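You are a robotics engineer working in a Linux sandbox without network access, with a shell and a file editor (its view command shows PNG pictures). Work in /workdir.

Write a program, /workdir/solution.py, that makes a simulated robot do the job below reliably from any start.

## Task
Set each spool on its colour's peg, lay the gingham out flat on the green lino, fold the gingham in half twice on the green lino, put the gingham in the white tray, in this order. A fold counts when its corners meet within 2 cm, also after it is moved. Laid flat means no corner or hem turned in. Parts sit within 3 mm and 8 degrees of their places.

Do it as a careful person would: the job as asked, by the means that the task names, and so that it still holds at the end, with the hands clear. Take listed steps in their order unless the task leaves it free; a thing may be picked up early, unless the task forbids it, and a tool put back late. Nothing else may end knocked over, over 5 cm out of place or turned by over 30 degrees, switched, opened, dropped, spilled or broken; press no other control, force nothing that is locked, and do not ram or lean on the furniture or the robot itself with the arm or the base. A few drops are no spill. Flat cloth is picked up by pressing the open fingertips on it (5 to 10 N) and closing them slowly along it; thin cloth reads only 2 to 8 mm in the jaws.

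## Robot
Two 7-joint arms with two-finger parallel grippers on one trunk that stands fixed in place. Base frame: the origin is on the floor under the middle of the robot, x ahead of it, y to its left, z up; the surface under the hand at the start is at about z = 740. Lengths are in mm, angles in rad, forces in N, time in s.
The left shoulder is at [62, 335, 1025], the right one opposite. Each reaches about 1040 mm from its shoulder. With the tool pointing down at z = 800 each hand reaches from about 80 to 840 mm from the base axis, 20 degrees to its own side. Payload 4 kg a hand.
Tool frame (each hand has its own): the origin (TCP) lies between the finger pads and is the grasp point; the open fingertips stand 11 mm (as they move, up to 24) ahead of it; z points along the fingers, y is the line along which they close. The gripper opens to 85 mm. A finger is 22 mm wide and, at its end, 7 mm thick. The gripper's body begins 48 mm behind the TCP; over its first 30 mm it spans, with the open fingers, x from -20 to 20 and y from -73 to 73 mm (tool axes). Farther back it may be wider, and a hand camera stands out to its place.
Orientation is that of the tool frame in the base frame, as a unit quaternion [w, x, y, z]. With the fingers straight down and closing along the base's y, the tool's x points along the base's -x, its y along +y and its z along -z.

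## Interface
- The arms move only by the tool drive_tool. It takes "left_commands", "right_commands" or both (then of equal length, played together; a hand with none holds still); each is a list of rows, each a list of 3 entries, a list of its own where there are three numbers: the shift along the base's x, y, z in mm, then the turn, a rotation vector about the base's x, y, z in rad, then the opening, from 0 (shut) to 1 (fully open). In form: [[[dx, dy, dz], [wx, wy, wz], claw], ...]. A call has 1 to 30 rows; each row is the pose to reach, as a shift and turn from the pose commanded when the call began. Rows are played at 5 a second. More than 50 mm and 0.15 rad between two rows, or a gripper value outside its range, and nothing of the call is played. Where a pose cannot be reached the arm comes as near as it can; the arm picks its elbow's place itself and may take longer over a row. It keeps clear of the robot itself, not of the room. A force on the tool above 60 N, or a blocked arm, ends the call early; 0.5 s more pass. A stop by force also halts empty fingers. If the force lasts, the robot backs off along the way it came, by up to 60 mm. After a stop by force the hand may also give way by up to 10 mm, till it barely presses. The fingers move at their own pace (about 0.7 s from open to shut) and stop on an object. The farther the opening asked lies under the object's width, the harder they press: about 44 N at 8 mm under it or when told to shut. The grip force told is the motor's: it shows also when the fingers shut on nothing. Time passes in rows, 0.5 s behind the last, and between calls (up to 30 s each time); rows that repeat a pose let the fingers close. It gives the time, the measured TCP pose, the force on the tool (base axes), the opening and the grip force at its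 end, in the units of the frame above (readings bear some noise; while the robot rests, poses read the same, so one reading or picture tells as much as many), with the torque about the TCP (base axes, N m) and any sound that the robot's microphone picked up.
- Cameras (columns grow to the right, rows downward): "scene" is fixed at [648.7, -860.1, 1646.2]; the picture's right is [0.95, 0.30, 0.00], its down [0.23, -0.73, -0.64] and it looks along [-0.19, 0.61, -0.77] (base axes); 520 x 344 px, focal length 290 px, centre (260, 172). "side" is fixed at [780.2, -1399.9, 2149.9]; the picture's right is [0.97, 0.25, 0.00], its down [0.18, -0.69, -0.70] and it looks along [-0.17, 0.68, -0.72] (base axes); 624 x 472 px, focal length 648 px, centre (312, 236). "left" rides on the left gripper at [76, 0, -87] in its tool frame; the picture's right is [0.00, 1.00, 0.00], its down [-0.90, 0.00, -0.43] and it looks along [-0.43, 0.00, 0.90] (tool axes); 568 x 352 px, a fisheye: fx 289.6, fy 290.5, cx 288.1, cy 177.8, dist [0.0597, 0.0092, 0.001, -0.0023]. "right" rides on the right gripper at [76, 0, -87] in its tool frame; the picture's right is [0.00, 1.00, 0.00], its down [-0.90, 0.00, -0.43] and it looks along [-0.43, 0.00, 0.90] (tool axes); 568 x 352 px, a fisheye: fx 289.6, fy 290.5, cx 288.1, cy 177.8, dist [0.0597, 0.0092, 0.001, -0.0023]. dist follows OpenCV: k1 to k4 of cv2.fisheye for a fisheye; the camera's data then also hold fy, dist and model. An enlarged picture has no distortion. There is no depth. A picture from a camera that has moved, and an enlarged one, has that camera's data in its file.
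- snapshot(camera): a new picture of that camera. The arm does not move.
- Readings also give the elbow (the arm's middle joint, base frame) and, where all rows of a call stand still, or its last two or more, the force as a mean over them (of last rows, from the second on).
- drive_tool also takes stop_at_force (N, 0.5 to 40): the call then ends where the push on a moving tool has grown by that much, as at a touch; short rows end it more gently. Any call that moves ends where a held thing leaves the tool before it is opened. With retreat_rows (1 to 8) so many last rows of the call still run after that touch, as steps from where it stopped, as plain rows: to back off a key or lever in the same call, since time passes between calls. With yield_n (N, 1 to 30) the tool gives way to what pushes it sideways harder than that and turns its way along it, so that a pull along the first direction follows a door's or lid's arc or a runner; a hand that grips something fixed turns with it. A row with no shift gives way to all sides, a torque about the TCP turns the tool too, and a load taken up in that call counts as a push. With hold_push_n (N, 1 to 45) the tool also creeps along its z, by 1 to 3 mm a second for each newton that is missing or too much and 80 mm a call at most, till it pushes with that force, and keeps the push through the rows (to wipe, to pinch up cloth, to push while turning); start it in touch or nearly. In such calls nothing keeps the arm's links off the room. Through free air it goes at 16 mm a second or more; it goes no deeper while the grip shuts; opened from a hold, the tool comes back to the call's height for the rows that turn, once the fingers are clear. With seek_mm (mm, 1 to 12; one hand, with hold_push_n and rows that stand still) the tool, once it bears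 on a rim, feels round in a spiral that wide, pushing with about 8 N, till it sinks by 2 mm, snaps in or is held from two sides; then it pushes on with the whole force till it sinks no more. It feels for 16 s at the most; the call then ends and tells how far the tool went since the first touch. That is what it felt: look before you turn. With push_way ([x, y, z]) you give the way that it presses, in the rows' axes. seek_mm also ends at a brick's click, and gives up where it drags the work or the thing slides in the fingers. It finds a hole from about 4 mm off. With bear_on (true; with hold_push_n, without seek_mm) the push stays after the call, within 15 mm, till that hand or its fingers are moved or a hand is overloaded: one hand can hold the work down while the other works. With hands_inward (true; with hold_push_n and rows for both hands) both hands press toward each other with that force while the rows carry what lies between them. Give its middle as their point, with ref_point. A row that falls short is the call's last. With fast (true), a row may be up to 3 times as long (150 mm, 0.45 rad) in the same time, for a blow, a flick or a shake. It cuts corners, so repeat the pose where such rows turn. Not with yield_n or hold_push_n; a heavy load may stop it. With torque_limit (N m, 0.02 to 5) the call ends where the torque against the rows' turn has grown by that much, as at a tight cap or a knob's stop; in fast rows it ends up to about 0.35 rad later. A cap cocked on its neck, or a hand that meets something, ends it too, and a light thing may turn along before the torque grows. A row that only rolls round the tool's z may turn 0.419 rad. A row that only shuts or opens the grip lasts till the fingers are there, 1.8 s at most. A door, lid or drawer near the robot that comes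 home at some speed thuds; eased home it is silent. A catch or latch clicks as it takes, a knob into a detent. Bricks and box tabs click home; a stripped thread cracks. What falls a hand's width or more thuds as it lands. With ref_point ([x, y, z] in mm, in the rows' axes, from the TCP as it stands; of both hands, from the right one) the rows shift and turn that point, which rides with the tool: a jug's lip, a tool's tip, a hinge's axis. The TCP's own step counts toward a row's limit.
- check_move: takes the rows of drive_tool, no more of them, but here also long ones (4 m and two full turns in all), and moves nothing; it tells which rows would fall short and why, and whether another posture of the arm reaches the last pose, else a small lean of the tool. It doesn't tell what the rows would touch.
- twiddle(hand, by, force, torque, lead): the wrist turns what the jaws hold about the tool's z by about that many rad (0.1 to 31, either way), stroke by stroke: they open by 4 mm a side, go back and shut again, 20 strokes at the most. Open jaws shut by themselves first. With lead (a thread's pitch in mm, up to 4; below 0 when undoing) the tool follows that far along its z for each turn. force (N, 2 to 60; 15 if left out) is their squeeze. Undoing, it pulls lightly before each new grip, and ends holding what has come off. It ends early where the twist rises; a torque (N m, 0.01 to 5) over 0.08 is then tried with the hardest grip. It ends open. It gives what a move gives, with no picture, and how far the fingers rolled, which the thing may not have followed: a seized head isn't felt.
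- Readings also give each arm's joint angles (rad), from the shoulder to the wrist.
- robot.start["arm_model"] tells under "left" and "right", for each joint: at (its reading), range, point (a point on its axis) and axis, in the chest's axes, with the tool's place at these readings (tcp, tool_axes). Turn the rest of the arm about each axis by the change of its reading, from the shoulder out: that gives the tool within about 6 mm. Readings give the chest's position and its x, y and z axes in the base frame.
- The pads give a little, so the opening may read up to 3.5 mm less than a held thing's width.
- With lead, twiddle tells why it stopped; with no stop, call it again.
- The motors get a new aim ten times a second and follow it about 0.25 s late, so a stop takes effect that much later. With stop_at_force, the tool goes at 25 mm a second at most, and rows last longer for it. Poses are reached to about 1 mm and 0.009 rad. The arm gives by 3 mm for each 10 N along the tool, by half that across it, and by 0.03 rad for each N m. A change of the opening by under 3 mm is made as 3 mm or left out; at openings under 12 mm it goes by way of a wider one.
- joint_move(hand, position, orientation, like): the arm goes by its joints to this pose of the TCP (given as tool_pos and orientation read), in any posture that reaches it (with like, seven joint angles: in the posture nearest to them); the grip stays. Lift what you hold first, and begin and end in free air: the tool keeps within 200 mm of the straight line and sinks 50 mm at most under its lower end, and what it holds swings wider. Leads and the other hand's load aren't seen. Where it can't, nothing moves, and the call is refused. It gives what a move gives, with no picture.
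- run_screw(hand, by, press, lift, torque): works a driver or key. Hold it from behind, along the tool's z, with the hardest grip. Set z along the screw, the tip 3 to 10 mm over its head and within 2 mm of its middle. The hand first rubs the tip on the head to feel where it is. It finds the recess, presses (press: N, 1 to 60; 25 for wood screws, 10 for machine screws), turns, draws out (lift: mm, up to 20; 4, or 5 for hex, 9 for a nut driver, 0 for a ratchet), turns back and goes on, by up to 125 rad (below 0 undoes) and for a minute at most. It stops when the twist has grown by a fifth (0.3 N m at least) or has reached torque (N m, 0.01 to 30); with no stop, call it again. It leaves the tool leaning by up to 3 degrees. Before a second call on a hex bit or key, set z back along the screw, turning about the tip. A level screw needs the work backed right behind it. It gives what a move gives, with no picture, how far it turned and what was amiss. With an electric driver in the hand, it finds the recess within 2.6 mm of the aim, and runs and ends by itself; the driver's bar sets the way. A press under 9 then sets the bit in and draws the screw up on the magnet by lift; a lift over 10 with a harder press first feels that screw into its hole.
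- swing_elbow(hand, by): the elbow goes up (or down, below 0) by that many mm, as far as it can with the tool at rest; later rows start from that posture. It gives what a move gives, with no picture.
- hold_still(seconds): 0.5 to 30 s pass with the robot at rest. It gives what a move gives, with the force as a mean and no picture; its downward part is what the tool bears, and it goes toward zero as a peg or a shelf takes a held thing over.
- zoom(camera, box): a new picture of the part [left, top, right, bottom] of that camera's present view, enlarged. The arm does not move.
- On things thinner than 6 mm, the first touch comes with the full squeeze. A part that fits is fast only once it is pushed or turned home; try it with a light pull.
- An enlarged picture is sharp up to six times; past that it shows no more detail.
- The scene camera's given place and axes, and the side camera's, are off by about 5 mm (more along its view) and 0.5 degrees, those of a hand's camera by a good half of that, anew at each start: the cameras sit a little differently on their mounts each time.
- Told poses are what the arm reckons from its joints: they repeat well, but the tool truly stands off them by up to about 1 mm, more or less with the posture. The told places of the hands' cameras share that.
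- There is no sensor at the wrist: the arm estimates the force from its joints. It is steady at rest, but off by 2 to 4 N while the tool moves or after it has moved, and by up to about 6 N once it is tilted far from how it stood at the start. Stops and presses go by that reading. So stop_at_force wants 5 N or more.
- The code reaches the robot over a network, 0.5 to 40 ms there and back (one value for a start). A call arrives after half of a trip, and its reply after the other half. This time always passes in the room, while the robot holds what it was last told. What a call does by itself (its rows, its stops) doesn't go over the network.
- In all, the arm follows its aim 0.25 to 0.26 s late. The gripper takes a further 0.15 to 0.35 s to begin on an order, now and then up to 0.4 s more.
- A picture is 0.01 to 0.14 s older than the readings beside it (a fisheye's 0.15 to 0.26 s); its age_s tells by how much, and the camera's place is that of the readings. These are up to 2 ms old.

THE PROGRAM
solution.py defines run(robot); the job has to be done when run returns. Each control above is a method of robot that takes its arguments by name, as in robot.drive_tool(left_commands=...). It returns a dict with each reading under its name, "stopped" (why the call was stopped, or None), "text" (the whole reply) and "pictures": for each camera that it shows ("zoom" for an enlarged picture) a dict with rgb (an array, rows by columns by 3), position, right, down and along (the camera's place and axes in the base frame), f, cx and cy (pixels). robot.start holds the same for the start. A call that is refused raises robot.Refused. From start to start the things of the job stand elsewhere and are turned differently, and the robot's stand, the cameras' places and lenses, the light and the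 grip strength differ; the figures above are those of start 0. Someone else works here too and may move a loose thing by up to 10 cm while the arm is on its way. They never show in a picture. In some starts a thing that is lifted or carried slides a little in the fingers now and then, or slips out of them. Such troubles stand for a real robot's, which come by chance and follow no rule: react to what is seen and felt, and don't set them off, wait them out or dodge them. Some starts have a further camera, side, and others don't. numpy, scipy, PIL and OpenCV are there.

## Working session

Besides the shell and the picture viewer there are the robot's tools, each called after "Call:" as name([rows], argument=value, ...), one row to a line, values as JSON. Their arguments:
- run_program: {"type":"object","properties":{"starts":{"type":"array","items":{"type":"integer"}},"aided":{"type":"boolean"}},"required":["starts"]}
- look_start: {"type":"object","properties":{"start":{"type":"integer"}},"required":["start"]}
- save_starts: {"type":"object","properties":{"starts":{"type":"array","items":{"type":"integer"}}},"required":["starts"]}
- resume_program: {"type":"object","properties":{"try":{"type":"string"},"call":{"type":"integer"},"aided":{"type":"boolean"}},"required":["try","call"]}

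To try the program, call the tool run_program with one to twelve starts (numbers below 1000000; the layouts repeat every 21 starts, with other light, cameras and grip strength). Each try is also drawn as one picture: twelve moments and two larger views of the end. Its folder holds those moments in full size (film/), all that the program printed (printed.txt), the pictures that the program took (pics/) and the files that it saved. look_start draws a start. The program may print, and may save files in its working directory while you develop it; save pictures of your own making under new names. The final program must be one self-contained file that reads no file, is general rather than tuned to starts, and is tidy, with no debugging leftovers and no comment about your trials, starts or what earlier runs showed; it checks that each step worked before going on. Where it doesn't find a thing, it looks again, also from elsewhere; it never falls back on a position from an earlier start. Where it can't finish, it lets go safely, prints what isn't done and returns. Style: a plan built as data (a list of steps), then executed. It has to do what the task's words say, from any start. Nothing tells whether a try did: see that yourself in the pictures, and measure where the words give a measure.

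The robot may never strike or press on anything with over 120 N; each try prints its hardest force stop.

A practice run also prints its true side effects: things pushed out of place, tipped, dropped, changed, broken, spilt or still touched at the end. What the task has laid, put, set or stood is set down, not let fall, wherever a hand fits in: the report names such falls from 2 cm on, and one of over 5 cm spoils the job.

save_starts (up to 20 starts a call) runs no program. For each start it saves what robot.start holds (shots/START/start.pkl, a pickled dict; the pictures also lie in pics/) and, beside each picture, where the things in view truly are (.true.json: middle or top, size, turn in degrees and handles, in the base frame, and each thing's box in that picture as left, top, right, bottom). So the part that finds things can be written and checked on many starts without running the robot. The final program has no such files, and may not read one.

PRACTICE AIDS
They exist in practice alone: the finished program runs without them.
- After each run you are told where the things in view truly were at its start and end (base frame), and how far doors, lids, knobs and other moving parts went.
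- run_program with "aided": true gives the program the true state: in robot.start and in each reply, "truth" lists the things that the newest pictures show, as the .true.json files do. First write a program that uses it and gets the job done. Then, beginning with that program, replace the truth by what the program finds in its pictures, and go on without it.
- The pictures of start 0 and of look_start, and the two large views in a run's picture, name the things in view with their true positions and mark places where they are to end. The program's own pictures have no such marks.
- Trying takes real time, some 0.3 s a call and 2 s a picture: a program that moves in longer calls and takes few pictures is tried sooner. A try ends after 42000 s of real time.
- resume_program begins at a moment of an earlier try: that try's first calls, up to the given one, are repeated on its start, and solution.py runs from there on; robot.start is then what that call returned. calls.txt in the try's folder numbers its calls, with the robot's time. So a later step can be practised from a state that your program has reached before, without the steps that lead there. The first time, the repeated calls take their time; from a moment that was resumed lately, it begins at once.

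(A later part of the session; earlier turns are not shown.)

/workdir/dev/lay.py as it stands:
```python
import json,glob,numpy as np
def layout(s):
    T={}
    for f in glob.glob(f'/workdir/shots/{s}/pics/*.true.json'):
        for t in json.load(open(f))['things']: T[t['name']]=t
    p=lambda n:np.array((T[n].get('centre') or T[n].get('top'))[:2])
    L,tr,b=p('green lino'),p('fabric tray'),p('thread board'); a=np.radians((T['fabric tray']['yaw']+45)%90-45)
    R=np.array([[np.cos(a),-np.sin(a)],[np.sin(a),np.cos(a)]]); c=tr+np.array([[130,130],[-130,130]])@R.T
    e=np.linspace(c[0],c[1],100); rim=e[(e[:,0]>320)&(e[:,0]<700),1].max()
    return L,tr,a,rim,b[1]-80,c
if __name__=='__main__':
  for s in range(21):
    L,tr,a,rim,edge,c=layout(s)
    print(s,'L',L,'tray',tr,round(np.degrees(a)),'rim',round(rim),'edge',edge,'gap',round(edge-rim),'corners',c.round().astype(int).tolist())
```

```bash
cd /workdir && cat dev/bench.py dev/tray.py dev/seecloth.py
```

```text
# ---------------------------------------------------------------- the hands at the table

LOOK_LEAN = 0.245
CLEAR_Z = TABLE + 125
HOME_POSTURE = [-0.3, 0.25, -0.25, 1.55, 0.05, 1.38, 0.0]


class Trouble(Exception):
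    """A move or a grip did not go as it should."""


def hand_shape(pose):
    """Balls (x, y, z, radius) that fill the hand."""
    half, tip = pose.width / 2, tip_ahead(pose.width)
    finger = [(x, half + 4.5, tip - back, 4.5) for x in (-7, 0, 7) for back in (4.5, 12)]
    finger += [(x, half + 8, tip - back, 8) for x in (-4, 4) for back in (22, 34)]
    finger += [(0, half + 16, -28, 16), (0, 25 + half / 2, -55, 22)]
    body = [(0, 0, -70, 25), (0, 0, -105, 45), (0, 0, -150, 48), (0, 0, -200, 48), (0, 0, -260, 50),
            (76, 0, -98, 28), (50, 0, -125, 28), (-45, 0, -135, 26)]
    balls = np.concatenate([finger, np.array(finger) * [1, -1, 1, 1], body])
    return np.column_stack([pose.p + balls[:, :3] @ pose.axes.T, balls[:, 3]])


def clearance(view, levels, pose):
    """The hand's least distance from the things in levels, which maps a height to the distance from those that high."""
    balls, least = hand_shape(pose), 1e3
    for height, distance in levels.items():
        over = np.maximum(balls[:, 2] - height, 0)
        low = over < balls[:, 3]
        if low.any():
            least = min(least, (view.at(distance, balls[low, :2]) - np.sqrt(balls[low, 3] ** 2 - over[low] ** 2)).min())
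    return least


def eye_pose(hand, xy, height, yaw=None, width=FULL_OPENING):
    """The pose in which the hand's camera looks down on this place from that height over the table."""
    yaw = mid_yaw(hand, xy) if yaw is None else easy_yaw(hand, xy, yaw)
    pose = Pose((0, 0, 0), yaw, -LOOK_LEAN * toward(yaw), width)
    pose = pose.but(p=at(xy, TABLE + height) - pose.axes @ CAMERA_AT)
    wrist = pose.p - HAND_LENGTH * pose.axes[:, 2] - SHOULDER[hand]
    return pose.shifted(unit(wrist) * (np.clip(norm(wrist), 285, 690) - norm(wrist)))


def parked(hand):
    place = np.array([400.0, side_of(hand) * 480, TABLE + 330])
    return Pose(place, mid_yaw(hand, place))


class Bench:
    """The robot's hands and cameras, and what they have seen of the table."""

    def __init__(self, robot):
        self.robot, self.arms = robot, Arms(robot)
        self.offsets, self.gains = {hand: np.zeros(3) for hand in HANDS}, {}
        self.overview, self.table = [], None

    def move(self, paths, **options):
        if not self.arms.move(paths, **options):
            raise Trouble(self.arms.last["stopped"] or "a pose is out of reach")

    def go(self, hand, *poses, **options):
        self.move({hand: poses}, **options)

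    def travel(self, hand, goal, height=CLEAR_Z):
        """Goes to the goal by a way that stays over what is on the table."""
        now = self.arms.pose(hand)
        rise, fall = (pose.but(p=at(pose.p, max(pose.p[2], height))) for pose in (now, goal))
        steps = [rise] if now.p[2] < height - 5 else []
        steps += [within_reach(hand, rise.blend(fall, t)) for t in (0.25, 0.5, 0.75)] + [fall]
        if goal.p[2] < height:
            steps += [fall.blend(goal, t) for t in (0.4, 0.7, 0.88, 1)]
        self.go(hand, *steps)

    def travel_both(self, goals):
        """Takes the hands to their goals together, over what is on the table."""
        paths = {}
        for hand, goal in goals.items():
            rise, fall = (pose.but(p=at(pose.p, max(pose.p[2], CLEAR_Z))) for pose in (self.arms.pose(hand), goal))
            paths[hand] = [within_reach(hand, rise.blend(fall, t)) for t in (0, 0.25, 0.5, 0.75)]
            paths[hand] += [fall, fall.blend(goal, 0.5), fall.blend(goal, 0.85), goal]
        self.move(paths)

    def picture(self, hand, box=ABOVE_FINGERS):
        self.arms.rest()
        shot = self.robot.zoom(camera=hand, box=list(box))["pictures"]["zoom"]
        if hand not in self.gains:
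            self.gains[hand] = white_balance(shot["rgb"])
        return Picture(shot, self.offsets[hand], self.gains[hand])

    def look(self, hand, xy, height, yaw=None, box=ABOVE_FINGERS):
        self.travel(hand, eye_pose(hand, xy, height, yaw))
        return self.picture(hand, box)

    def park(self, hand):
        """Takes the hand out of the other one's way."""
        if norm(self.arms.pose(hand).p - parked(hand).p) > 20:
            self.travel(hand, parked(hand))

    def lift_clear(self, hand):
        """Raises the hand well over everything on the table, its fingers pointing down."""
        now = self.arms.pose(hand)
        if now.p[2] < TABLE + 240:
            first = now.but(p=now.p + 45 * UP, lean=now.lean * min(1, 0.8 / max(norm(now.lean), 0.1)))
            middle = mid_yaw(hand, now.p)
            high = Pose(at(now.p, TABLE + 260), np.clip(now.yaw, middle - 2, middle + 2), width=now.width)
            self.arms.go(hand, first, reachable(hand, within_reach(hand, high)))

    def swing_to(self, hand, pose):
        """Goes by the joints to this pose high over the table, the elbow up and a little outward."""
        self.lift_clear(hand)
        x, y, z, w = Rotation.from_matrix(pose.axes).as_quat()
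        try:
            self.arms.last = self.robot.joint_move(hand=hand, position=pose.p.tolist(), orientation=[w, x, y, z],
                                                   like=HOME_POSTURE)
        except self.robot.Refused:
            self.arms.go(hand, pose)

    def go_home(self):
        for hand in HANDS:
            self.lift_clear(hand)
        for hand in sorted(HANDS, key=lambda h: self.arms.pose(h).p[0]):
            self.swing_to(hand, parked(hand))

    def untwist(self):
        """Goes home if an arm has worked itself into a twisted posture."""
        for hand in HANDS:
            _, shoulder, upper_arm, _, forearm, wrist, _ = self.arms.last[hand + "_joint angles"]
            if max(abs(upper_arm), abs(forearm)) > 1.2 or wrist < 0 or shoulder < -0.45:
                print(stamp(), "untwist", hand, self.arms.last[hand + "_joint angles"])  # dev
                return self.go_home()

    def look_with_both(self, places, height):
        """A wide picture from each hand, the cameras on the inner side."""
        self.travel_both({hand: eye_pose(hand, xy, height, np.pi / 2 + np.pi * (hand == "right"))
                          for hand, xy in zip(HANDS, places)})
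        return [self.picture(hand, WIDE) for hand in HANDS]

    def survey(self):
        """Looks the whole table over and finds the lino."""
        self.map_table(self.look_with_both(((530, 330), (530, -230)), 500) +
                       self.look_with_both(((530, 50), (530, -510)), 500))

    def get_ready(self):
        self.go_home()
        self.survey()
        self.calibrate()

    def calibrate(self):
        """Measures where the hands' cameras sit, against bare lino."""
        for hand in HANDS:
            self.park(other(hand))
            reach = np.linalg.norm(self.table.xy - SHOULDER[hand][:2], axis=-1)
            aim = self.free_place(self.table, (480, 0), (reach < 570) & (self.table.xy[..., 0] > 380)) + [60, 0]
            self.travel(hand, Pose(at(aim, TABLE + 130), easy_yaw(hand, aim, np.pi, 2 * np.pi)))
            self.offsets[hand] = camera_offset(self.picture(hand, FINGERTIPS))
        for hand, picture in zip(itertools.cycle(HANDS), self.overview):
            picture.eye = picture.eye + self.offsets[hand] @ picture.axes
        self.map_table(self.overview)
        self.park("right")

    def map_table(self, pictures):
        self.overview, self.table = pictures, Map(pictures, TABLE, (540, -85), np.array([400, 640]), 2.0)
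        view = self.table
        patches = [patch for patch in view.outlines(view.grown(view.grown(view.lino, -8), 8)) if area(patch) > 60 ** 2]
        if not patches or area(patches[0]) < 300 ** 2:
            raise Trouble("the green lino is not in sight")
        self.lino = view.filled(cv2.boxPoints(cv2.minAreaRect(np.vstack(patches).astype(np.float32))))

    def on_lino(self, xy, margin=0.0):
        return self.table.at(self.table.grown(self.lino, margin), xy) > 0.5

    def free_place(self, view, near, allowed, ignored=False):
        """A place on the lino with plenty of room round it, drawn toward near."""
        bare = view.grown(view.grown(view.lino | ignored, 3), -3) & self.on_lino(view.xy)
        merit = np.minimum(view.distance(~bare), 130) - 0.15 * np.linalg.norm(view.xy - near, axis=-1)
        return view.xy[np.unravel_index(np.where(allowed, merit, -1e4).argmax(), merit.shape)]


def within_reach(hand, pose):
    """The pose, raised if that takes the wrist far enough from the shoulder."""
    wrist = pose.p - HAND_LENGTH * pose.axes[:, 2] - SHOULDER[hand]
    return pose.shifted(UP * max(np.sqrt(max(275 ** 2 - wrist[:2] @ wrist[:2], 0)) - wrist[2], 0) * (norm(wrist) < 275))


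def off_shoulder(hand, pose):
    """The pose, leaning about its TCP toward the shoulder as far as it takes to keep the wrist from there."""
    inward = unit(SHOULDER[hand][:2] - pose.p[:2])
    for angle in np.arange(0, 0.6, 0.03):
        trial = pose.but(lean=pose.lean + angle * inward)
        if norm(trial.p - HAND_LENGTH * trial.axes[:, 2] - SHOULDER[hand]) > 275:
            return trial
    return pose


# ---------------------------------------------------------------- the tray

TRAY_HALF, TRAY_INSIDE, TRAY_RIM, TRAY_PLAY = 130.0, 126.0, TABLE + 30, 42.0


def whiteness(view):
    return view.seen & (view.saturation < 0.25) & (view.rgb[..., 2] > 1.15 * view.ground[..., 2])


def fit_tray(view, near):
    """The middle of the white square that lies about there and the way its sides run, most nearly along -y; or None."""
    white, side = blur(whiteness(view), 1.5), np.linspace(-100, 100, 9)
    best = np.array([near[0], near[1], -np.pi / 2])
    for span, swing, gap in ((104, np.pi / 4, 11), (10, 0.1, 3), (2, 0.02, 1.5)):
        trials = best + lattice(*[np.linspace(-limit, limit, 27) for limit in (span, span, swing)])
        cos, sin = np.cos(trials[:, 2:]), np.sin(trials[:, 2:])

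        def share(half):
            u, v = np.vstack([lattice(side, [-half, half]), lattice([-half, half], side)]).T
            return view.at(white, trials[:, None, :2] + np.stack([cos * u - sin * v, sin * u + cos * v], -1)).mean(1)

        contrast = share(TRAY_HALF - gap) - share(TRAY_HALF + gap)
        if gap > 10 and contrast.max() < 0.45:
            return None
        best = trials[contrast.argmax()]
    return best[:2], toward(wrap(best[2] + np.pi / 2, np.pi / 2) - np.pi / 2)


class Tray:
    """Finds the white tray, and slides it a little if it is in the way."""

    def __init__(self, bench):
        self.bench, self.arms = bench, bench.arms
        self.middle, self.way, self.picture, self.slid = None, None, None, False

    def find(self):
        """Looks at the tray from straight above."""
        bench = self.bench
        table = bench.table
        depth = table.distance(~whiteness(table)) * bench.lino
        brightest = table.xy[np.unravel_index(depth.argmax(), depth.shape)]
        bench.park("left")
        for place in [self.middle] * (self.middle is not None) + [brightest] + list(lattice((420, 620), (-450, -250, -50))):
            for _ in range(3):
                self.picture = bench.look("right", place, 430, box=WIDE)
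                found = fit_tray(Map([self.picture], TRAY_RIM, place, 290), place)
                if not found:
                    break
                if norm(found[0] - place) < 45:
                    self.middle, self.way = found
                    return
                place = found[0]
        raise Trouble("the tray is not in sight")

    def slide(self, by):
        """Pushes the tray that far along its sides, with both open fingers on its wall."""
        hand, wall = "right", self.middle - (TRAY_HALF + 11) * self.way
        pose = Pose(at(wall, TABLE + 12 + tip_ahead(FULL_OPENING)), easy_yaw(hand, wall, heading(self.way)))
        self.bench.travel(hand, pose.shifted(at(-16 * self.way, 0)))
        self.slid = True
        self.arms.go(hand, pose.shifted(at(by * self.way, 0)), stop_at_force=20)
        self.bench.go(hand, *[self.arms.pose(hand).shifted(at(-10 * self.way, rise)) for rise in (0, 60)])

    def overhang(self, outline):
        """How far the outline reaches beyond the inside of the tray."""
        return abs((outline - self.middle) @ np.array([self.way, across(self.way)]).T).max() - TRAY_INSIDE


# ---------------------------------------------------------------- finding the cloth

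SIDE, CHECK = 360.0, 21.7
FROM_SIDE, FROM_HEM = 45.0, 10.0


class Hem:
    """A place at the cloth's edge, the way the edge runs there and the way into the cloth."""

    def __init__(self, xy, along, inward):
        self.xy, self.along, self.inward = xy, along, inward


class Corner:
    """A tip of an outline, the edges a little way from it, and how much it looks like a flat true corner (0 to 1)."""

    def __init__(self, xy, hems, quality):
        self.xy, self.hems, self.quality = xy, hems, quality

    def hem_toward(self, xy):
        return max(self.hems, key=lambda hem: hem.along @ (xy - self.xy))


def evenly(outline):
    """The outline as smooth points a millimetre apart, counterclockwise."""
    closed = np.vstack([outline, outline[:1]])
    closed[:-1] = np.mean([np.roll(outline, k, 0) for k in range(-2, 3)], 0)
    closed[-1] = closed[0]
    run = np.concatenate([[0], np.cumsum(np.linalg.norm(np.diff(closed, axis=0), axis=1))])
    points = np.column_stack([np.interp(np.arange(0, run[-1]), run, closed[:, i]) for i in (0, 1)])
    return points if cv2.contourArea(points.astype(np.float32), oriented=True) > 0 else points[::-1]


def fit_edge(points):
    """The middle of the points, the way they run and how far they stray from that line."""
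    middle = points.mean(0)
    _, spread, axes = np.linalg.svd(points - middle, full_matrices=False)
    return middle, axes[0] * np.sign(axes[0] @ (points[-1] - points[0])), spread[1] / np.sqrt(len(points))


def crossing(a, e, b, f):
    """Where the line through a along e meets the line through b along f."""
    return a + e * np.linalg.lstsq(np.column_stack([e, -f]), b - a, rcond=None)[0][0]


def tint_at(view, places):
    tint = view.at(np.log(view.rgb[..., 0] / view.rgb[..., 2]), places)
    return tint - tint.mean()


def checks_along(view, xy, edges):
    """The share of the pattern at a corner that is made up of stripes along its two edges."""
    places = lattice(*[np.arange(3, 44)] * 2)
    tint = tint_at(view, xy + places @ np.array(edges))
    powers = [max(abs(np.mean(tint * np.exp(2j * np.pi * places[:, i] / (CHECK * k)))) ** 2 for k in (0.89, 0.945, 1))
              for i in (0, 1)]
    return 4 * np.sqrt(powers[0] * powers[1]) / max(tint.var(), 1e-4)


def stripes(view, xy, way, inward, depth):
    """The stripes that run inward from this place, as a wave along that way: 1j if one begins there, -1j if one ends."""
    places = lattice(np.linspace(-CHECK, CHECK, 44, endpoint=False), np.arange(4, depth))
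    return np.mean(tint_at(view, xy + places @ np.array([way, inward])) * np.exp(2j * np.pi * places[:, 0] / CHECK))


def find_corners(view, outline):
    """The outline's tips, those most like a true corner first."""
    points = evenly(outline)
    ahead, behind = (np.roll(points, k, 0) - points for k in (-22, 22))
    angle = np.arctan2(ahead[:, 0] * behind[:, 1] - ahead[:, 1] * behind[:, 0], np.sum(ahead * behind, 1)) % (2 * np.pi)
    sharpest = np.min([np.roll(angle, k) for k in range(-22, 23)], 0)
    corners = []
    for i in np.flatnonzero((angle <= sharpest) & (angle < 2.4)):
        def edges(first, last):
            return [fit_edge(points[(i + s * np.arange(first, last)) % len(points)]) for s in (1, -1)]

        (a, e, stray_e), (b, f, stray_f) = edges(7, 44)
        meet = crossing(a, e, b, f)
        blunt = np.linalg.norm(points - meet, axis=1).min()
        xy = meet if blunt < 7 else points[i]
        shape = np.exp(-(e @ f / 0.45) ** 2 - (max(stray_e, stray_f) / 2.5) ** 2 - (max(blunt - 2.5, 0) / 5) ** 2)
        beside = lattice([-9], np.arange(-9, 30, 3))
        free = view.at(view.seen & (view.warmth < 0.11), xy + np.vstack([beside, beside[:, ::-1]]) @ np.array([e, f]))
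        hems = [Hem(middle + way * (FROM_SIDE - (middle - xy) @ way), way, s * across(way))
                for s, (middle, way, _) in zip((1, -1), edges(20, 75))]
        corners.append(Corner(xy, hems, shape * free.mean() ** 2 * checks_along(view, xy, (e, f))))
    return sorted(corners, key=lambda corner: -corner.quality)


class Sheet:
    """The four-sided figure that fits an outline, and how far the outline falls short of it."""

    def __init__(self, outline):
        points = evenly(outline)
        corners = cv2.boxPoints(cv2.minAreaRect(points.astype(np.float32))).astype(float)
        corners = np.array(sorted(corners, key=lambda corner: heading(corner - points.mean(0))))
        for band in (40, 15, 8):
            lines = []
            for a, b in zip(corners, np.roll(corners, -1, 0)):
                along, inside = (points - a) @ (b - a) / norm(b - a) ** 2, (points - a) @ across(unit(b - a))
                near = (abs(along - 0.5) < 0.42) & (abs(inside) < band)
                lines.append(fit_edge(points[near])[:2] if near.sum() > 30 else (a, unit(b - a)))
            corners = np.array([crossing(*lines[i - 1], *lines[i]) for i in range(4)])
        self.corners, self.middle, self.area = corners, corners.mean(0), area(outline)
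        self.sides = np.linalg.norm(np.roll(corners, -1, 0) - corners, axis=1)
        rims = [np.linspace(corners[i - 1], corners[i], 80) for i in range(4)]
        self.flaw = -min(cv2.pointPolygonTest(points.astype(np.float32), tuple(p), True) for p in np.vstack(rims))

    def is_flat(self):
        return self.sides.min() > SIDE - 12 and self.flaw < 8 and 0.995 < self.area / SIDE ** 2 < 1.1

    def edge_middles(self, way):
        """The middles of the four edges, counterclockwise from the one that lies that way."""
        middles = (self.corners + np.roll(self.corners, -1, 0)) / 2
        return np.roll(middles, -np.argmax(middles @ way), 0)

    def extent(self, way):
        """The lengths of the two sides that run most nearly that way."""
        first = np.argmax((np.roll(self.corners, -1, 0) - self.corners) @ way / self.sides)
        return self.sides[[first, first - 2]]
```

```bash
cd /workdir; cat dev/x.py dev/clog.py dev/full.py dev/tail.py dev/log.py dev/r.sh dev/sum.py dev/mk.sh
```

```text
import os
def TC(): return np.array(TRUTH['gingham']['own_corners'],float)
KNOWN={'8':([-.2,1.4,-3.8],[.8,3.2,.1],[510.,-47]),'18':([1.5,-2.5,0],[-.8,1.4,1.7],[510.,-93])}
RUN=int(os.getcwd().split('/')[-1][:3])
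def start(robot):
    B=begin(robot,2000); l,r,p=KNOWN[os.getcwd().split('start')[-1].split('_')[0]]; B.offsets={'left':np.array(l),'right':np.array(r)}
    C=Cloth(B); C.place=np.array(p); C.far_end=780; return B,C,B.arms
PICS=[]
def peek(B,hands=HANDS,box=(204,130,372,298)):
    for h in hands:
        PICS.append(cv2.resize(B.robot.zoom(camera=h,box=list(box))['pictures']['zoom']['rgb'][:,:,::-1],(330,330),interpolation=cv2.INTER_AREA))
def wide(B,xy,half=230,cam='side'):
    s=B.robot.start['pictures'].get(cam) or SIDECAM
    d=np.array(xy,float)-s['position']; u=np.array([d@s['right'],d@s['down']])/(d@s['along'])*s['f']+[s['cx'],s['cy']]; r=half*s['f']/(d@s['along'])
    PICS.append(cv2.resize(B.robot.zoom(camera=cam,box=[int(v) for v in (*(u-r),*(u+r))])['pictures']['zoom']['rgb'][:,:,::-1],(330,330),interpolation=cv2.INTER_AREA))
def top(view): PICS.append(cv2.resize(np.ascontiguousarray(view.rgb[::-1,:,::-1].clip(0,255).astype(np.uint8)),(330,330),interpolation=cv2.INTER_AREA))
def dump(cols=5):
    P=PICS+[np.zeros_like(PICS[0])]*(-len(PICS)%cols)
    cv2.imwrite('peek.jpg',np.vstack([np.hstack(P[i:i+cols]) for i in range(0,len(P),cols)]))
def miss():
    T=TC(); D=np.linalg.norm(T[:,None]-T[None],axis=-1); return np.round(np.sort(D[np.triu_indices(4,1)])).astype(int).tolist()

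def gtruth():
    g=TRUTH.get('gingham')
    return (np.round(g['own_corners']).astype(int).tolist(),g['lies_open']) if g else None
SHOWN=[0]; CUR={}
def show(view,outline,corners,tag=''):
    im=np.ascontiguousarray(view.rgb[:,:,::-1].clip(0,255).astype(np.uint8)); px=lambda p:tuple(np.round((np.array(p[:2])-view.origin)/view.grain).astype(int).tolist())
    cv2.polylines(im,[np.round((outline-view.origin)/view.grain).astype(np.int32)],True,(255,0,0),1)
    g=gtruth()
    for t in g[0] if g else []: cv2.circle(im,px(t),6,(255,0,255),2)
    im=np.ascontiguousarray(im[::-1])
    for c in corners:
        if c.quality>0.04:
            x,y=px(c.xy-24*unit(c.hems[0].along+c.hems[1].along)); cv2.putText(im,'%d'%(100*c.quality),(x-12,len(im)-y+6),0,0.75,(0,255,255),2)
    SHOWN[0]+=1; big=len(im)>280
    cv2.imwrite(f"{'v' if big else 'c'}{TRUTH.get('call',0):03d}.jpg",im)
    print(stamp(),'see' if big else ' close',[(np.round(c.xy).astype(int).tolist(),round(float(c.quality),2))+((round(min(norm(c.xy-t[:2]) for t in g[0])),) if g else ()) for c in corners[:4 if big else 1] if c.quality>0.04],g[1] if g and big else '')
def state(tag):
    r=CUR['B'].arms.last; i=lambda v:np.round(v).astype(int).tolist()
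    print(stamp(),tag,*[f"{h[0]}{i(r[h+'_tool_pos'])} w{r[h+'_gripper_width']}" for h in HANDS if CUR['B'].arms.asked[h]<30],*(gtruth() or ()))
FINE=[0]
def ENOUGH(): return FINE[0]>=0
def begin(robot,limit):
    LIMIT[0]=limit; B=CUR['B']=Bench(Spy(robot)); return B

SKIP=(); LIM=1000
def dev_plan(robot,plan):
    B=CUR['B']=plan[0].act.__self__; B.robot=B.arms.robot=Spy(robot); LIMIT[0]=LIM
    if 1 in SKIP: plan[1]=plan[1]._replace(act=plan[1].act.__self__.find_stand)
    return [s for i,s in enumerate(plan) if i==1 or i not in SKIP]
def miss():
    if 'gingham' not in TRUTH: return ''
    T=TC(); D=np.linalg.norm(T[:,None]-T[None],axis=-1); return np.round(np.sort(D[np.triu_indices(4,1)])).astype(int).tolist()
def top(view): cv2.imwrite(f"t{TRUTH.get('call',0):03d}.jpg",view.rgb[::-1,:,::-1].clip(0,255).astype(np.uint8))
def peek(B,hands=HANDS,box=(204,130,372,298)):
    cv2.imwrite(f"p{TRUTH.get('call',0):03d}.jpg",np.hstack([cv2.resize(B.robot.zoom(camera=h,box=list(box))['pictures']['zoom']['rgb'][:,:,::-1],(330,330),interpolation=cv2.INTER_AREA) for h in hands]))
def glance(B,xy,half=170):
    if not GL: return
    for cam in GL:
        s=CAMS[cam]; d=at(xy,TABLE+30)-s['position']; u=np.array([d@s['right'],d@s['down']])/(d@s['along'])*s['f']+[s['cx'],s['cy']]; r=half*s['f']/(d@s['along'])
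        cv2.imwrite(f"p{TRUTH.get('call',0):03d}.jpg",cv2.resize(B.robot.zoom(camera=cam,box=[int(v) for v in (*(u-r),*(u+r))])['pictures']['zoom']['rgb'][:,:,::-1],(330,330),interpolation=cv2.INTER_AREA))
GL=()
CAMS={'side':dict(position=np.array([780.2,-1399.9,2149.9]),right=np.array([.97,.25,0]),down=np.array([.18,-.69,-.70]),along=np.array([-.17,.68,-.72]),f=648,cx=312,cy=236)}

import builtins as _b, traceback as _tb
_log=open('log.txt','w')
def print(*a,**k):
    k.pop('flush',None); _b.print(*a,file=_log,flush=True,**k)
_run=run
def run(robot):
    try: _run(robot)
    except SystemExit: print('ABORT')
    except Exception: print(_tb.format_exc()); _b.print('EXC')

import time, pickle
np.set_printoptions(precision=1,suppress=True,linewidth=170)
TRUTH={}; LIMIT=[1e9]
class Spy:
    def __init__(self,robot): self.r=robot; self.start=robot.start; self.Refused=robot.Refused; self.n=0; self.keep(robot.start)
    def keep(self,r):
        for t in r.get('truth') or []: TRUTH[t['name']]=t
        if 'clock' in r: TRUTH['clock']=r['clock']
        for h in HANDS:
            if h+'_elbow' in r and r[h+'_elbow'][2]<960: print(stamp(),'ELBOW',h,r[h+'_elbow'])
        return r
    def __getattr__(self,k):
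        f=getattr(self.r,k)
        def g(**kw):
            if TRUTH.get('clock',0)>LIMIT[0]: raise SystemExit
            self.n+=1; TRUTH['call']=self.n; return self.keep(f(**kw))
        return g
def stamp(): return f"[{TRUTH.get('call',0)} t{TRUTH.get('clock',0):.0f}]"
def note(S,spool,grasp,room):
    T=[(norm(np.array(t['centre'][:2])-spool.xy),n,t) for n,t in TRUTH.items() if 'spool' in n]
    tr=''
    if T: _,n,t=min(T); tr=f"{n[:5]} T{t['tilt']} z{t['centre'][2]} err{spool.xy-t['centre'][:2]}"
    print(stamp(),'spool',spool.xy,None if spool.axis is None else round(np.degrees(heading(spool.axis))),tr,grasp.use,'yaw',round(grasp.pose.yaw,2),'lean',grasp.lean,'w',grasp.width,'room',round(room,1))
_move=Arms.move
def _m(self,paths,**kw):
    ok=_move(self,paths,**kw)
    if not ok and not ('stop_at_force' in kw and self.last['stopped'] and 'as much as' in self.last['stopped']):
        print(stamp(),'  NOT OK',{h:(np.round(p[-1].p),round(p[-1].yaw,2),np.round(p[-1].lean,2),np.round(self.pose(h).p),round(self.pose(h).yaw,2),self.last[h+'_joint angles']) for h,p in paths.items()},str(self.last['stopped'])[:160],[l[:200] for l in self.last['text'].split('\n') if not l.startswith(('left_','right_','chest','clock')) and 'joints allow' not in l][:2])
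    return ok
Arms.move=_m
#!/bin/bash
# short logs and pictures of runs
cd /workdir; date; F=""
for r in "$@"; do echo "-- $r"; grep -E "strip|hem|pinched|hang|FOLD|TRAY|Trouble|could|Error|NOT OK" runs/${r}_start*/log.txt | cut -c1-190 | head -14
F="$F $(ls runs/${r}_start*/[vpt][0-9]*.jpg | awk -F/ '{print substr($3,2) " " $0}' | sort | cut -d' ' -f2 | head -${M:-12})"; done
python3 - $F <<'P'
import cv2,numpy as np,sys
import os; T=[]; S=int(os.environ.get("S",240))
for f in sys.argv[1:]:
    i=cv2.imread(f)
    if '/v' in f: i=i[170:-170,170:-170]
    for k in range(round(i.shape[1]/i.shape[0])): T.append(cv2.resize(i[:,k*i.shape[0]:(k+1)*i.shape[0]],(S,S),interpolation=cv2.INTER_AREA))
import os; n=int(os.environ.get("N",8)); T+=[T[0]*0]*(-len(T)%n); cv2.imwrite('view/m.png',np.vstack([np.hstack(T[i:i+n]) for i in range(0,len(T),n)]))
P
import sys,glob,re
# compact summary of a batch: python3 dev/sum.py RUN_FIRST RUN_LAST
a,b=int(sys.argv[1]),int(sys.argv[-1])
for d in sorted(glob.glob('/workdir/runs/*_start*'),key=lambda d:(d.split('/')[-1][:3],int(d.split('start')[-1]))):
    n=d.split('/')[-1]
    if not a<=int(n[:3])<=b: continue
    out=[]; t=''
    try: L=open(d+'/log.txt').read().split('\n')
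    except OSError: continue
    for l in L:
        m=re.match(r'\[(\d+) t(\d+)\]',l)
        if m: c,t=m.groups()
        if '==' in l[:20]: out.append(f"|{l.split('== ')[1].split()[0]}@{t}") if l.split('== ')[1].split()[0] in('make','lay','fold','put','take') else 0
        elif l.startswith('  sheet'): w=l.split(); out.append(f"s{float(w[-1])*100:.0f}/{float(w[-2]):.0f}")
        elif 'FOLD' in l:
            m=re.search(r'deeper \[(.*?)\] broader \[(.*?)\] flaw (\S+) miss \[(.*?)\]',l)
            if m: f=lambda s:','.join(f'{float(v):.0f}' for v in s.split()); v=[int(x) for x in m[4].split(',')]; out.append(f"F(d{f(m[1])} b{f(m[2])} f{float(m[3]):.0f})={v[1] if v[-1]>200 else v[-1]}")
        elif 'TRAY over' in l: out.append('T'+l.split()[4])
        elif ' heap' in l: out.append('heap')
        elif 'trailed' in l: out.append('tr')
        elif ' taut' in l: out.append('^')
        elif 'NOT OK' in l: out.append(f'NOK{c}')
        elif 'looking again' in l or l.startswith(('could not','not done','ABORT','the job','Traceback')) or 'Error' in l: out.append(f"<{c}:{l.replace('; looking again','')[:60]}>")
    print(n,'L%d'%(int(n.split('start')[1])%21),' '.join(out),f't{t}')
#!/bin/bash
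cd /workdir; f=""; for n in "$@"; do f="$f dev/$n.py"; done
cat $f dev/tail.py > solution.py && python3 -m py_compile solution.py && date
```

```bash
cd /workdir && ls runs/134_start8 runs/133_start8 runs/137_start8 | head -60; python3 - <<'P'
import cv2,numpy as np,glob
T=[]
for r in (133,134):
    fs=sorted(glob.glob(f'runs/{r}_start8/[pt][0-9]*.jpg'),key=lambda f:f.split('/')[-1][1:])
    row=[cv2.resize(cv2.imread(f),(330,330)) for f in fs][:4]
    T.append(np.hstack(row+[row[0]*0]*(4-len(row))))
cv2.imwrite('view/m.png',np.vstack(T))
P
grep -h -E "FOLD|pinched|hang" runs/13[34]_start8/log.txt | cut -c1-200; python3 dev/lay.py | head -30
```

```text
runs/133_start8:
calls.txt
film
film.png
log.txt
p009.jpg
p012.jpg
p014.jpg
pics
printed.txt
solution.py
t025.jpg

runs/134_start8:
calls.txt
film
film.png
log.txt
p013.jpg
p016.jpg
p018.jpg
pics
printed.txt
solution.py
t029.jpg

runs/137_start8:
calls.txt
film
film.png
log.txt
p010.jpg
p019.jpg
p028.jpg
p037.jpg
pics
printed.txt
solution.py
[9 t354] pinched l[339, -52, 778] w4.0 r[488, -53, 777] w2.8 [[513, 111, 742], [513, -212, 741], [517, -213, 742], [514, 103, 749]] 0.46
[12 t359] hang [13, 15, 21, 23, 35, 43] l[336, 125, 955] w4.0 r[486, 125, 955] w2.8 [[512, 137, 766], [512, 124, 768], [514, 103, 772], [503, 144, 776]] 0.06
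[14 t363] hang laid [9, 10, 11, 12, 19, 21] l[337, -176, 774] w3.6 r[487, -175, 774] w3.2 [[517, -13, 744], [516, -22, 742], [523, -31, 741], [512, -17, 752]] 0.25
[19 t369] FOLD [9, 11, 11, 13, 20, 21] [[514, -28, 744], [513, -37, 742], [521, -47, 741], [509, -33, 752]] 0.26
[9 t350] pinched r[501, -53, 777] w2.4 [[524, 111, 742], [527, -211, 741], [531, -212, 742], [526, 102, 748]] 0.48
[13 t359] pinched l[339, -52, 778] w4.0 r[502, -52, 777] w2.4 [[514, 113, 742], [515, -213, 741], [519, -214, 742], [516, 104, 749]] 0.47
[16 t365] hang [34, 54, 75, 77, 80, 94] l[340, 125, 994] w3.6 r[494, 123, 947] w2.4 [[381, 149, 741], [385, 115, 741], [456, 98, 764], [449, 151, 772]] 0.09
[18 t369] hang laid [9, 29, 103, 110, 111, 117] l[337, -176, 775] w3.2 r[499, -175, 772] w2.4 [[420, 45, 758], [400, 26, 749], [508, -18, 741], [503, -15, 748]] 0.29
[23 t375] FOLD [9, 30, 103, 109, 111, 117] [[422, 27, 758], [401, 8, 749], [509, -37, 741], [504, -34, 748]] 0.3
0 L [540. -85.] tray [ 432. -390.] 10 rim -239 edge 175.0 gap 414 corners [[537, -239], [281, -285]]
1 L [540. -35.] tray [ 425. -282.] -11 rim -130 edge 225.0 gap 355 corners [[577, -179], [322, -130]]
2 L [590. -35.] tray [ 474. -397.] 7 rim -252 edge 225.0 gap 477 corners [[587, -252], [329, -284]]
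3 L [ 540. -135.] tray [ 403. -512.] -3 rim -378 edge 125.0 gap 503 corners [[540, -389], [280, -375]]
4 L [490. -85.] tray [ 360. -432.] -8 rim -295 edge 175.0 gap 470 corners [[507, -321], [249, -285]]
5 L [ 490. -185.] tray [ 417. -521.] 2 rim -387 edge 75.0 gap 462 corners [[542, -387], [283, -396]]
6 L [540. -85.] tray [ 441. -406.] 6 rim -263 edge 175.0 gap 438 corners [[557, -263], [298, -290]]
7 L [ 540. -135.] tray [ 437. -395.] -3 rim -259 edge 125.0 gap 384 corners [[574, -272], [314, -258]]
8 L [590. -85.] tray [ 476. -430.] 17 rim -268 edge 175.0 gap 443 corners [[562, -268], [314, -344]]
9 L [540. -85.] tray [ 415. -396.] 9 rim -247 edge 175.0 gap 422 corners [[523, -247], [266, -288]]
10 L [540. -35.] tray [ 446. -301.] -17 rim -139 edge 225.0 gap 364 corners [[608, -215], [360, -139]]
11 L [ 590. -185.] tray [ 445. -460.] -2 rim -326 edge 75.0 gap 401 corners [[579, -335], [320, -326]]
12 L [540. -35.] tray [ 441. -362.] 18 rim -198 edge 225.0 gap 423 corners [[524, -198], [277, -279]]
13 L [ 490. -135.] tray [ 412. -477.] 5 rim -336 edge 125.0 gap 461 corners [[530, -336], [271, -359]]
14 L [490. -35.] tray [ 392. -366.] 13 rim -210 edge 225.0 gap 435 corners [[489, -210], [236, -269]]
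15 L [540. -85.] tray [ 429. -419.] 0 rim -289 edge 175.0 gap 464 corners [[559, -289], [299, -289]]
16 L [490. -35.] tray [ 423. -409.] -1 rim -277 edge 225.0 gap 502 corners [[555, -281], [295, -277]]
17 L [ 590. -185.] tray [ 503. -484.] 1 rim -352 edge 75.0 gap 427 corners [[631, -352], [371, -356]]
18 L [ 490. -135.] tray [ 385. -453.] -9 rim -311 edge 125.0 gap 436 corners [[534, -345], [277, -304]]
19 L [490.  15.] tray [ 369. -353.] -4 rim -219 edge 275.0 gap 494 corners [[508, -232], [248, -214]]
20 L [540. -85.] tray [ 461. -389.] -4 rim -250 edge 175.0 gap 425 corners [[600, -268], [340, -250]]
```

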